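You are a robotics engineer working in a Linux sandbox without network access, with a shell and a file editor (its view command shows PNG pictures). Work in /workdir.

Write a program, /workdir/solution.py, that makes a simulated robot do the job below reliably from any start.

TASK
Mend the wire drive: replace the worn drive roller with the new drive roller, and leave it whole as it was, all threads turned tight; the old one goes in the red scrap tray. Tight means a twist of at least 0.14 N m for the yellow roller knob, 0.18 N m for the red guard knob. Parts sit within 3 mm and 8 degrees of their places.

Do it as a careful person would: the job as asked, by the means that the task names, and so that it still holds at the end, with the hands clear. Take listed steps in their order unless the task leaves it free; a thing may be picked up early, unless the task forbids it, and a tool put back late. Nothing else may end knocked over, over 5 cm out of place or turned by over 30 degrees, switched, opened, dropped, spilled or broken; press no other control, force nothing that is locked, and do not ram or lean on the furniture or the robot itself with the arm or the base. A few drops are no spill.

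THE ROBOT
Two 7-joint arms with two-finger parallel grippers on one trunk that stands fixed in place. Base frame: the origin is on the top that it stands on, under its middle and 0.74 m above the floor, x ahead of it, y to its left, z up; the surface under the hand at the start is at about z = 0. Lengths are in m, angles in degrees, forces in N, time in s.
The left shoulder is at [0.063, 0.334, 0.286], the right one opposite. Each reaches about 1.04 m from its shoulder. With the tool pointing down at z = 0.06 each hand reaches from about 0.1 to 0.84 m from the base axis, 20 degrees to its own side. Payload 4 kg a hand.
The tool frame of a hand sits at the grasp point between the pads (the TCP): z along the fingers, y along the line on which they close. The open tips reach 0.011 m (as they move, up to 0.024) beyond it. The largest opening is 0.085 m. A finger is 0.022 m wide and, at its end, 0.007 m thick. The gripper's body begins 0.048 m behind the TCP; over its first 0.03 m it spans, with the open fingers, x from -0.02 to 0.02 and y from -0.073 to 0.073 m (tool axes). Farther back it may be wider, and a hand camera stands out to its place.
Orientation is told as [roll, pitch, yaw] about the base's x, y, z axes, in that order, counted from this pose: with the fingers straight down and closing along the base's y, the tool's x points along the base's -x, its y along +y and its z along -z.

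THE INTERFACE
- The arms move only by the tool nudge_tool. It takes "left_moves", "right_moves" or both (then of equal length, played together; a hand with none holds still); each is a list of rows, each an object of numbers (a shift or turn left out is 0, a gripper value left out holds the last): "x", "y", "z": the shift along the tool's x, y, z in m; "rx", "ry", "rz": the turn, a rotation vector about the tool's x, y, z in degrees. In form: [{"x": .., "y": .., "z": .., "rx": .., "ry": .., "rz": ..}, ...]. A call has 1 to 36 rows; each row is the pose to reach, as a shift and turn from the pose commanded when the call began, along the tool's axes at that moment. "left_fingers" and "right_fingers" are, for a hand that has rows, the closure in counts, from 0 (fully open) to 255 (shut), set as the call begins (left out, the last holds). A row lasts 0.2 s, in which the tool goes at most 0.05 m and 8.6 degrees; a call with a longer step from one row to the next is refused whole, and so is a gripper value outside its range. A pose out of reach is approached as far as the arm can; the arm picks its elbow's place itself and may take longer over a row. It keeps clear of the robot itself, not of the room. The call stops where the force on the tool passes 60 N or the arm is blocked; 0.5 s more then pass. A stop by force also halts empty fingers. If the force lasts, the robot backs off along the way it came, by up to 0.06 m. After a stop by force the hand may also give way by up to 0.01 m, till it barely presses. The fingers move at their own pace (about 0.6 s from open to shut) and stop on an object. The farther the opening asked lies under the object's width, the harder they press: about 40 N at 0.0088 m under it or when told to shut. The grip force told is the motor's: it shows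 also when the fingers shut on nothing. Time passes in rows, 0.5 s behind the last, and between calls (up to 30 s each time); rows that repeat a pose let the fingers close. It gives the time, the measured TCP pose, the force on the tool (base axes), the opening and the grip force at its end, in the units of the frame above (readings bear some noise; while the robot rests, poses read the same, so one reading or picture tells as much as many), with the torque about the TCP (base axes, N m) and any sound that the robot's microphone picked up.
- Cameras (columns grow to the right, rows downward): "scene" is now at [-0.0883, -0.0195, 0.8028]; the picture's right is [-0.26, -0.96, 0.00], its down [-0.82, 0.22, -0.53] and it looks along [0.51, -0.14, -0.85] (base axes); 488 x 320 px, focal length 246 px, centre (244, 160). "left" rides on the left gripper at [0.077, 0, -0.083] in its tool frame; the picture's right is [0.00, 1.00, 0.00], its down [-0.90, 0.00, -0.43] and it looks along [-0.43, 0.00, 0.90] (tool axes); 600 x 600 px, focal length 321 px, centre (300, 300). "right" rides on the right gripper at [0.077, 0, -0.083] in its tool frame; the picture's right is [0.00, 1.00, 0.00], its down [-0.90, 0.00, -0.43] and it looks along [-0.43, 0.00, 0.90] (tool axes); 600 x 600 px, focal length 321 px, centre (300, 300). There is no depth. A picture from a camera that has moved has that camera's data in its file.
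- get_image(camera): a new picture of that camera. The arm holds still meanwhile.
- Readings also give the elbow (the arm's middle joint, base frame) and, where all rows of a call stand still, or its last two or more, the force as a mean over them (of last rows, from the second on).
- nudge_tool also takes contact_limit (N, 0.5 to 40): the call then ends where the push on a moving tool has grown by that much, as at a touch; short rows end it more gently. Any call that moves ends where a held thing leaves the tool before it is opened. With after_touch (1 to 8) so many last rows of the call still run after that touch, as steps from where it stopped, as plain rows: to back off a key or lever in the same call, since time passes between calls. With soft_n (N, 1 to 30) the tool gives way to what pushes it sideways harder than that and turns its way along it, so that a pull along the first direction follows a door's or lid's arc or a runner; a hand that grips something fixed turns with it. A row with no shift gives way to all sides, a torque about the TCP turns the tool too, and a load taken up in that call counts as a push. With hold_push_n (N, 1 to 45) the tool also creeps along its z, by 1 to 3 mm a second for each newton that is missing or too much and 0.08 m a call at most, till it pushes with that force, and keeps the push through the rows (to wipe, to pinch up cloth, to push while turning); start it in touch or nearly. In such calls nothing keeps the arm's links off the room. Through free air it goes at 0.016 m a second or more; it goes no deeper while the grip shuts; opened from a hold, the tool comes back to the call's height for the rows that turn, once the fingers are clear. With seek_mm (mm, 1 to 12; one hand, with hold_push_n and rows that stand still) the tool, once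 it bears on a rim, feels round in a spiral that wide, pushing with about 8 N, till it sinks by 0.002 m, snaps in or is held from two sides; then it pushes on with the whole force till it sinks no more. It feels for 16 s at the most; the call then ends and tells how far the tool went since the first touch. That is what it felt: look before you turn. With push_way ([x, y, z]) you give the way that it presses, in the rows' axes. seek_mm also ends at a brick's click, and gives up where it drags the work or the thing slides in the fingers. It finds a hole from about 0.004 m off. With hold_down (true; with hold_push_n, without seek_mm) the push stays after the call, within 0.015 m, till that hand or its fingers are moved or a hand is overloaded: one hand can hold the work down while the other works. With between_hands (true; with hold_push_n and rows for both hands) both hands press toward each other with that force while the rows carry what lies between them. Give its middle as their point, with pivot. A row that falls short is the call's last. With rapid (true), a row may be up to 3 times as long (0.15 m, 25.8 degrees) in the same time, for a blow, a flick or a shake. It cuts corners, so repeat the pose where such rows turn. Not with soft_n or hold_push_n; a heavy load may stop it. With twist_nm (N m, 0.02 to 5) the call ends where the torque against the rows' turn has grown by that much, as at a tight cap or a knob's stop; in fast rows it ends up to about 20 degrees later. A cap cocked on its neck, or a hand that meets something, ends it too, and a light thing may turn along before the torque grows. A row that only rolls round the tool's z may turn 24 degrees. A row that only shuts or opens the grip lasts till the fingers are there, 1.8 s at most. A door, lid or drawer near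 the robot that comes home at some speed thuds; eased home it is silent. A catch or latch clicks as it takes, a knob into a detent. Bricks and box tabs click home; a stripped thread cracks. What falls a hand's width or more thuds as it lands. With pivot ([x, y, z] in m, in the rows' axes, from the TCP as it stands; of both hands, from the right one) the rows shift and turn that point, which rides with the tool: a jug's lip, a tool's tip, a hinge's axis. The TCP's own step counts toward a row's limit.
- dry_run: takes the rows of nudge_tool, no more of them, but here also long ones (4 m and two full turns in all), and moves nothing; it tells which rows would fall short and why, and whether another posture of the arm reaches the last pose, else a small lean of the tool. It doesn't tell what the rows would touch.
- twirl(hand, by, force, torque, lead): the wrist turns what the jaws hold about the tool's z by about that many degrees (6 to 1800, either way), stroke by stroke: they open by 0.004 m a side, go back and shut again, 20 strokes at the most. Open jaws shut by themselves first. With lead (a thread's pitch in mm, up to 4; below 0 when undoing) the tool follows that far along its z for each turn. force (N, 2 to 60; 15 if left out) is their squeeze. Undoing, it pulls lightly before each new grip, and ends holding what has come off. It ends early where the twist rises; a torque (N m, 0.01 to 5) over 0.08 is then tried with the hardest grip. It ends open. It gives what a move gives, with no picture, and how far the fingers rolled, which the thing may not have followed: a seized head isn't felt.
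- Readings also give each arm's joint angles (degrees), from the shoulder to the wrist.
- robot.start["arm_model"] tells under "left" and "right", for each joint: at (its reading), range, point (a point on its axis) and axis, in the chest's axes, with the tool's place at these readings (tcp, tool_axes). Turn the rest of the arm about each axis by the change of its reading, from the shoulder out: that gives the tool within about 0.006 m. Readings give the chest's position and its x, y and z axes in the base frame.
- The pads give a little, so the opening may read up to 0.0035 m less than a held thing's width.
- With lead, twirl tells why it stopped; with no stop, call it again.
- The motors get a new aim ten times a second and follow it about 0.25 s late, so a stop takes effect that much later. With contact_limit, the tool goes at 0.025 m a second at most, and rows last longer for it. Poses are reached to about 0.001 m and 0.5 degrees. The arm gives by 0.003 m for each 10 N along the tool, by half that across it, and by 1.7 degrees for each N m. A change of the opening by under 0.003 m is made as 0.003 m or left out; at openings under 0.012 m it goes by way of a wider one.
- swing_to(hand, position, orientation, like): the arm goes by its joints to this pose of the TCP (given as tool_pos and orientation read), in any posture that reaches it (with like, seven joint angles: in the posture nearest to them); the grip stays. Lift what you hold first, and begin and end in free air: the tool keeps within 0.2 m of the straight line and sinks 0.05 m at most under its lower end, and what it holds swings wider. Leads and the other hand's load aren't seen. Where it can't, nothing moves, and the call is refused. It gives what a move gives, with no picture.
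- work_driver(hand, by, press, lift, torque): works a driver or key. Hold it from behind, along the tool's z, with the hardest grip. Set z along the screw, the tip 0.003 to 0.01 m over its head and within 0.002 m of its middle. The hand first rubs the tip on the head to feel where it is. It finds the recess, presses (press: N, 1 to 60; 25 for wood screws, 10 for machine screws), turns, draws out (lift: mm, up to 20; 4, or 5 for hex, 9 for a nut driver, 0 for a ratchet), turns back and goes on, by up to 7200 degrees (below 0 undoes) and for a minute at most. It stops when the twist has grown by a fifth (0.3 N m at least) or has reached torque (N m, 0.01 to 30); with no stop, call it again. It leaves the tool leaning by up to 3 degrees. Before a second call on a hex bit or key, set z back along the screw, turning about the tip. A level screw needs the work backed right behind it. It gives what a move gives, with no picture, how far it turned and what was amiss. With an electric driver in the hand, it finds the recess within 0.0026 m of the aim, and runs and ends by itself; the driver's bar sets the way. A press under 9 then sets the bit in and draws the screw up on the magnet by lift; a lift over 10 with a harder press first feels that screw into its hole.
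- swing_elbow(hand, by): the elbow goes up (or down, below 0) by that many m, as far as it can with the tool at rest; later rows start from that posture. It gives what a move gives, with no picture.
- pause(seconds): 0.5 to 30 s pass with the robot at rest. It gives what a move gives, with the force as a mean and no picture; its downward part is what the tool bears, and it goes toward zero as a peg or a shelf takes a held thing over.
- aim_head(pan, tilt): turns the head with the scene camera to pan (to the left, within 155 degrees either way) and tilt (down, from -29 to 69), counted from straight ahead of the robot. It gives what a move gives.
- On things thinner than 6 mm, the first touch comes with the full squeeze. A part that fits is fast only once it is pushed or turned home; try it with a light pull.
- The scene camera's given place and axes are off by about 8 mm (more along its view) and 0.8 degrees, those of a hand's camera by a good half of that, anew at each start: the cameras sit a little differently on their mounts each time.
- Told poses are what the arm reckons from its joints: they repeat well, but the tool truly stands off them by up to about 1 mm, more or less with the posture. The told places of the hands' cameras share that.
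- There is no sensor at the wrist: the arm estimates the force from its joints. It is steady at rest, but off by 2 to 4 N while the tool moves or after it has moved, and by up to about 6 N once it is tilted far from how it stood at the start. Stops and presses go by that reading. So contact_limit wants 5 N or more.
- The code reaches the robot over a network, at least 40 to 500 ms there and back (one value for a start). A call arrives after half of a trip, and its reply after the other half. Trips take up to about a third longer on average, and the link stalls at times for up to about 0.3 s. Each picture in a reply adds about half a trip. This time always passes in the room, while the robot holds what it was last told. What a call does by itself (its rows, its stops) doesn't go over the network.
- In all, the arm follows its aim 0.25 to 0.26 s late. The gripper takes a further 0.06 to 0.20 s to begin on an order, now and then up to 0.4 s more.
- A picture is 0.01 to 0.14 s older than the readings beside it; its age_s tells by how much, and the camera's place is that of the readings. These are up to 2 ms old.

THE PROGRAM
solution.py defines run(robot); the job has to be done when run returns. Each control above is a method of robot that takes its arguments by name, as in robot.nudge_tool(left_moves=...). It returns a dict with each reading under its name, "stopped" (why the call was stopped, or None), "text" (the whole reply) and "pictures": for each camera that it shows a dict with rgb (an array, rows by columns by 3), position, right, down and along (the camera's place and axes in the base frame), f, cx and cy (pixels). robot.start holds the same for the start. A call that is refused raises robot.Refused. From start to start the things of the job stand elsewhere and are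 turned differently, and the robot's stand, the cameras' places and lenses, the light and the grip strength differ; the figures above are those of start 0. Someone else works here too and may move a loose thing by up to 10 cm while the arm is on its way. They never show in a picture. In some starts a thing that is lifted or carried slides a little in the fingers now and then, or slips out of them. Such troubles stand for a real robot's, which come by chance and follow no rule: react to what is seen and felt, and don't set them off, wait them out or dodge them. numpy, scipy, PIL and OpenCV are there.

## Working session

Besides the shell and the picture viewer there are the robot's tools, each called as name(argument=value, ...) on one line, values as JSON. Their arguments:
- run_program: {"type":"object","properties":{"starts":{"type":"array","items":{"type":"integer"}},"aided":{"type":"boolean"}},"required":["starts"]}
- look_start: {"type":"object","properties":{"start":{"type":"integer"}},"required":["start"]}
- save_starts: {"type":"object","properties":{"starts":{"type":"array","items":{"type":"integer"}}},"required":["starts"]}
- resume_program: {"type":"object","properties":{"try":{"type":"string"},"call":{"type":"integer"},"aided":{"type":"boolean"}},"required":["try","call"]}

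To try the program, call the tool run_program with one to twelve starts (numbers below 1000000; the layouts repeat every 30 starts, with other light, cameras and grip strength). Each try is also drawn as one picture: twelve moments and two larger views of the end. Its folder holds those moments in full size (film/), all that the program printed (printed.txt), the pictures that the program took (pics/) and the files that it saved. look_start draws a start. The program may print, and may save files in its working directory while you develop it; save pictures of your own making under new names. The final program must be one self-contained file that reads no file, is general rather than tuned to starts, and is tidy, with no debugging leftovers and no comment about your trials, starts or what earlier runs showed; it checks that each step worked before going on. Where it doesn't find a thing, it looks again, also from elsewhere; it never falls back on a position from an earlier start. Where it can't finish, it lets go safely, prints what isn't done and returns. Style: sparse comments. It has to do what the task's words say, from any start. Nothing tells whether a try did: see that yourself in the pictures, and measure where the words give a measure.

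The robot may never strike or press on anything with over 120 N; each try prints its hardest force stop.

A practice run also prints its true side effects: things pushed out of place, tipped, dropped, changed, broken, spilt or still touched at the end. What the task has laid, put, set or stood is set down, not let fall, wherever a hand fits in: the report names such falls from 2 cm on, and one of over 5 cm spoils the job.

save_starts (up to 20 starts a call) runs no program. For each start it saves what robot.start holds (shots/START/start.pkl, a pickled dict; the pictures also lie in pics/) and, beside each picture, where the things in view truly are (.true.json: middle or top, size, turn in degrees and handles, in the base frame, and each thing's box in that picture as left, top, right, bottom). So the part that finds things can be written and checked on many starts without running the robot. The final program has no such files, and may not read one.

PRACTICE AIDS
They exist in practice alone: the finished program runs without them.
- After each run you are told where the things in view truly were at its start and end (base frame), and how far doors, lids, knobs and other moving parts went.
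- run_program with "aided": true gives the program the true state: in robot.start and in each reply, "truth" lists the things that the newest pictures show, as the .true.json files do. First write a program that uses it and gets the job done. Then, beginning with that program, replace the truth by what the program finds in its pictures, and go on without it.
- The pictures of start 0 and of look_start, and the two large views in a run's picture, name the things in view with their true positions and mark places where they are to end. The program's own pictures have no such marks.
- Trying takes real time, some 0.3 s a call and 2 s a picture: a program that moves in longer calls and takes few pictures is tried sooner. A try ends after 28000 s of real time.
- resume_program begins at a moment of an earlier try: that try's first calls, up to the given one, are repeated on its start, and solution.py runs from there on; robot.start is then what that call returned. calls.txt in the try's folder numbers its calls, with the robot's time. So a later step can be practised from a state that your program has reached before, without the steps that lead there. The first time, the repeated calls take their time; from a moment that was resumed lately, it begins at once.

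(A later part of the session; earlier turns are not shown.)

```bash
cd /workdir && ls && cat src/10_vision.py && cat lib1.py && cat dev.py && cat mont.py
```

```text
dev.py
kin.py
layouts.txt
lib0.py
lib1.py
mont.py
mounts.pkl
mounts2.pkl
pics
runs
shots
solution.py
src
start0
t1.py
t2.py
t3.py
v0.py
view
import cv2
import numpy as np
from scipy.ndimage import gaussian_filter1d, maximum_filter
from scipy.optimize import least_squares
from scipy.spatial.transform import Rotation

UP = np.array([0.0, 0.0, 1.0])


def turn(vector):
    return Rotation.from_rotvec(vector).as_matrix()


def about_z(degrees):
    return turn(UP * np.radians(degrees))


def wrap(angle, period=360.0):
    return (angle + period / 2) % period - period / 2


class Pose:
    def __init__(self, p, R=None):
        self.p = np.array(p, float)
        self.R = np.eye(3) if R is None else R

    def __matmul__(self, other):
        return Pose(self.apply(other.p), self.R @ other.R)

    def apply(self, points):
        return np.asarray(points) @ self.R.T + self.p

    def inverse(self):
        return Pose(-self.R.T @ self.p, self.R.T)

    def shifted(self, by):
        return Pose(self.p + by, self.R)

    def at_height(self, z):
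        return Pose([self.p[0], self.p[1], z], self.R)

    @property
    def yaw(self):
        return np.degrees(np.arctan2(self.R[1, 0] - self.R[0, 1], self.R[0, 0] + self.R[1, 1]))

    @property
    def tilt(self):
        return np.degrees(np.arccos(np.clip(self.R[2, 2], -1, 1)))


class View:
    """A picture, with its camera corrected by the error of the mount."""

    def __init__(self, picture, mount):
        self.rgb = picture["rgb"].astype(np.float32)
        self.f = picture["f"]
        self.centre = np.array([picture["cx"], picture["cy"]]) - 0.5
        axes = np.array([picture["right"], picture["down"], picture["along"]]).T
        self.told = Pose(picture["position"], Rotation.from_matrix(axes).as_matrix())
        self.correct(mount)

    def correct(self, mount):
        self.eye = self.told @ Pose(mount[:3], turn(mount[3:6]))

    def project(self, points):
        q = (points - self.eye.p) @ self.eye.R
        return self.f * q[..., :2] / np.maximum(q[..., 2:], 1e-3) + self.centre

    def on_level(self, pixel, z):
        ray = self.eye.R @ np.append((np.asarray(pixel) - self.centre) / self.f, 1.0)
        return self.eye.p + ray * (z - self.eye.p[2]) / min(ray[2], -1e-3)

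    def scale(self, point):
        return self.f / max((point - self.eye.p) @ self.eye.R[:, 2], 1e-3)

    def inside(self, pixels, margin=3):
        limit = np.array(self.rgb.shape[1::-1]) - 1 - margin
        return ((pixels > margin) & (pixels < limit)).all(-1)

    def sample(self, pixels):
        pixels = np.clip(pixels, -1e4, 1e4).astype(np.float32)
        return cv2.remap(self.rgb, pixels[..., 0], pixels[..., 1], cv2.INTER_LINEAR,
                         borderMode=cv2.BORDER_REPLICATE)


def unit(vectors):
    return vectors / np.maximum(np.linalg.norm(vectors, axis=-1, keepdims=True), 1e-12)


def image_normals(view, pose, points, tangents, outwards):
    at = view.project(pose.apply(points))
    along = view.project(pose.apply(points + 1e-4 * tangents)) - at
    normals = unit(along[:, ::-1] * [-1, 1])
    out = view.project(pose.apply(points + 1e-4 * outwards)) - at
    return normals * np.where((normals * out).sum(1) < 0, -1, 1)[:, None]


def circle(count):
    angles = (np.arange(count) + 0.5) * 2 * np.pi / count
    return angles, np.stack([np.cos(angles), np.sin(angles), 0 * angles], -1)


class Knob:
    """A star-shaped knob; its origin is the middle of its underside."""
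    rings = np.array([[0.0137, 0.005], [0.0137, 0.015], [0.0129, 0.017]])
    flute = 0.07
    angles, spokes = circle(112)

    def __init__(self, channel):
        self.channel = channel

    def outline(self, view, pose, smooth=False):
        dent = np.full(len(self.angles), 2 / np.pi) if smooth else np.abs(np.sin(7 * self.angles))
        rim = self.spokes * (1 - self.flute * dent)[:, None]
        rings = np.array([rim * r + UP * z for r, z in self.rings])
        normals = image_normals(view, pose, rings[1], np.cross(UP, self.spokes), self.spokes)
        outermost = (view.project(pose.apply(rings)) * normals).sum(-1).argmax(0)
        return rings[outermost, np.arange(len(rim))], normals


class Guard:
    """The two orange rails, along y; the origin is in the middle of their underside."""
    size = np.array([0.0237, 0.0267, 0.0675, 0.0, 0.008])

    @staticmethod
    def channel(c):
        return c[..., 0] - 0.5 * (c[..., 1] + c[..., 2])

    def outline(self, view, pose, smooth=False):
        inner, outer, length, bottom, top = self.size
        half = np.array([outer - inner, 2 * length, top - bottom]) / 2
        eye, axes = pose.inverse().apply(view.eye.p), np.eye(3)
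        points, tangents, outwards = [], [], []
        for side in (-1, 1):
            middle = np.array([side * (inner + outer) / 2, 0, (top + bottom) / 2])
            for k, count in enumerate((4, 30, 6)):
                i, j = (k + 1) % 3, (k + 2) % 3
                for a, b in ((1, 1), (1, -1), (-1, 1), (-1, -1)):
                    edge = middle + a * half[i] * axes[i] + b * half[j] * axes[j]
                    if (a * (eye - edge)[i] > 0) != (b * (eye - edge)[j] > 0):
                        spread = np.linspace(-1, 1, count) * (0.95 if k == 1 else 0.5) * half[k]
                        points += [edge + s * axes[k] for s in spread]
                        tangents += [axes[k]] * count
                        outwards += [a * axes[i] + b * axes[j]] * count
        points = np.array(points)
        return points, image_normals(view, pose, points, np.array(tangents), np.array(outwards))


class Roller:
    """The rim and the square hole of a roller's top; the origin is the middle of its underside."""
    size = np.array([0.0197, 0.0053, 0.012])
    channel = None
    spokes = circle(64)[1]
    sides = np.repeat([[1.0, 0, 0], [0, 1, 0], [-1, 0, 0], [0, -1, 0]], 10, axis=0)

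    def outline(self, view, pose, smooth=False):
        radius, hole, top = self.size
        spread = np.tile(np.linspace(-0.75, 0.75, 10), 4)[:, None]
        square = hole * (self.sides + spread * np.cross(UP, self.sides))
        points = np.vstack([self.spokes * radius, square]) + UP * top
        outwards = np.vstack([self.spokes, self.sides])
        return points, image_normals(view, pose, points, np.cross(UP, outwards), outwards)


RED = Knob(lambda c: c[..., 0] - c[..., 1])
YELLOW = Knob(lambda c: 0.5 * (c[..., 0] + c[..., 1]) - c[..., 2])
GUARD, ROLLER = Guard(), Roller()


def find_edges(view, model, pose, reach, smooth=False):
    """The model's outline points, with the nearest real edge within reach pixels of each."""
    points, normals = model.outline(view, pose, smooth)
    pixels = view.project(pose.apply(points))
    steps = np.arange(-reach - 2, reach + 2.01, 0.25)
    colours = view.sample(pixels[:, None] + normals[:, None] * steps[None, :, None])
    if model.channel:
        slope = -4 * gaussian_filter1d(model.channel(colours), 3, axis=1, order=1)
    else:
        slope = 4 * np.linalg.norm(gaussian_filter1d(colours, 3, axis=1, order=1), axis=-1) / 3 ** 0.5
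    slope, steps = slope[:, 7:-7], steps[7:-7]
    peak = (slope[:, 1:-1] >= slope[:, :-2]) & (slope[:, 1:-1] >= slope[:, 2:])
    rank = np.where(peak, np.sqrt(np.maximum(slope[:, 1:-1], 0)) * (1 - 0.4 * (steps[1:-1] / reach) ** 2), 0)
    row, k = np.arange(len(points)), rank.argmax(1) + 1
    a, b, c = slope[row, k - 1], slope[row, k], slope[row, k + 1]
    offsets = steps[k] + 0.25 * np.clip(0.5 * (a - c) / np.minimum(a - 2 * b + c, -1e-6), -1, 1)
    found = (rank.max(1) > 0) & (b > 2.5) & view.inside(pixels)
    return points, normals, pixels + normals * offsets[:, None], found


def miss(view, pose, edges):
    points, normals, targets, _ = edges
    return ((view.project(pose.apply(points)) - targets) * normals).sum(1)
import numpy as np
from scipy.spatial.transform import Rotation as Rot
R0 = np.diag([-1.0, 1.0, -1.0])
def rmat(rpy):
    return Rot.from_euler('xyz', rpy, degrees=True).as_matrix() @ R0
def counts(w): return int(np.clip(round(255*(1-w/0.0853)),0,255))
class Arm:
    def __init__(s, robot, side):
        s.robot, s.side, s.r = robot, side, robot.start
        s.n=0
    @property
    def p(s): return np.array(s.r[s.side + '_tool_pos'])
    @property
    def R(s): return rmat(s.r[s.side + '_orientation'])
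    def rows(s, p, R, step=0.04, turn=8.0, hold=0):
        d = s.R.T @ (np.array(p) - s.p)
        w = Rot.from_matrix(s.R.T @ R).as_rotvec(degrees=True)
        n = int(max(1, np.ceil(np.linalg.norm(d) / step), np.ceil(np.linalg.norm(w) / turn)))
        rows = [dict(zip(('x','y','z','rx','ry','rz'), map(float, np.r_[d, w] * (i + 1) / n))) for i in range(n)]
        return rows + [rows[-1]] * hold
    def go(s, p, rpy=(0,0,0), step=0.04, turn=8.0, hold=0, fingers=None, **kw):
        R = rmat(rpy)
        rows = s.rows(p, R, step, turn, hold)
        return s.nudge(rows,fingers,**kw)
    def nudge(s,rows,fingers=None,**kw):
        if fingers is not None: kw[s.side + '_fingers'] = fingers
        s.r = s.robot.nudge_tool(**{s.side + '_moves': rows}, **kw)
        s.say('go')
        return s.r
    def grip(s,c): return s.nudge([{}],c)
    def call(s,name,**kw):
        s.r=getattr(s.robot,name)(hand=s.side,**kw); s.say(name); return s.r
    def say(s, tag):
        r, k = s.r, s.side
        print(tag, r['t'], r[k+'_tool_pos'], r[k+'_orientation'], 'F', r[k+'_ft_force'], 'T', r[k+'_ft_torque'], 'w', r[k+'_width'], r[k+'_grasp_force'], 'J', [round(a) for a in r[k+'_joint angles']], r['stopped'])
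        for l in r['text'].split('\n'):
            if not l.startswith(('t:','left_','right_','chest','head pan','left joints','right joints')): print('    |',l)
    def pic(s,*names):
        r=s.robot.get_image(camera=s.side)
        for t in r.get('truth',[]):
            if any(n in t['name'] for n in names) and 'centre' in t: print('    truth',t['name'],t['centre'],t['yaw'],t['tilt'])
        return r['pictures'][s.side]
import json, glob, numpy as np
from PIL import Image
def load(f):
    d = json.load(open(f.replace('.png', '.json')))
    d = {k: (np.array(v) if isinstance(v, list) else v) for k, v in d.items()}
    d['rgb'] = np.array(Image.open(f).convert('RGB')); d['file'] = f
    return d
def pics(run, cam='right'):
    return [load(f) for f in sorted(glob.glob(f'{run}/pics/*_{cam}.png'))]
def truth(s):
    T = {}
    for c in ['scene', 'left', 'right']:
        for t in json.load(open(f'shots/{s%30}/pics/000_{c}.true.json'))['things']:
            if 'centre' in t: T[t['name']] = t
    return T
import sys
from PIL import Image, ImageDraw
def mont(files, out, cols=3, rot=True, size=None, crop=None):
    ims=[]
    for f in files:
        im=Image.open(f).convert('RGB')
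        if crop: im=im.crop(crop)
        if rot and 'scene' not in f: im=im.rotate(180)
        if size: im=im.resize((size,int(size*im.height/im.width)),Image.LANCZOS)
        ImageDraw.Draw(im).text((3,3),f.split('/')[-1],fill=(0,255,255))
        ims.append(im)
    w=max(i.width for i in ims);h=max(i.height for i in ims)
    rows=(len(ims)+cols-1)//cols
    M=Image.new('RGB',(w*min(cols,len(ims)),h*rows))
    for i,im in enumerate(ims): M.paste(im,(w*(i%cols),h*(i//cols)))
    M.save(out)
if __name__=='__main__':
    mont(sys.argv[2:],sys.argv[1])
```

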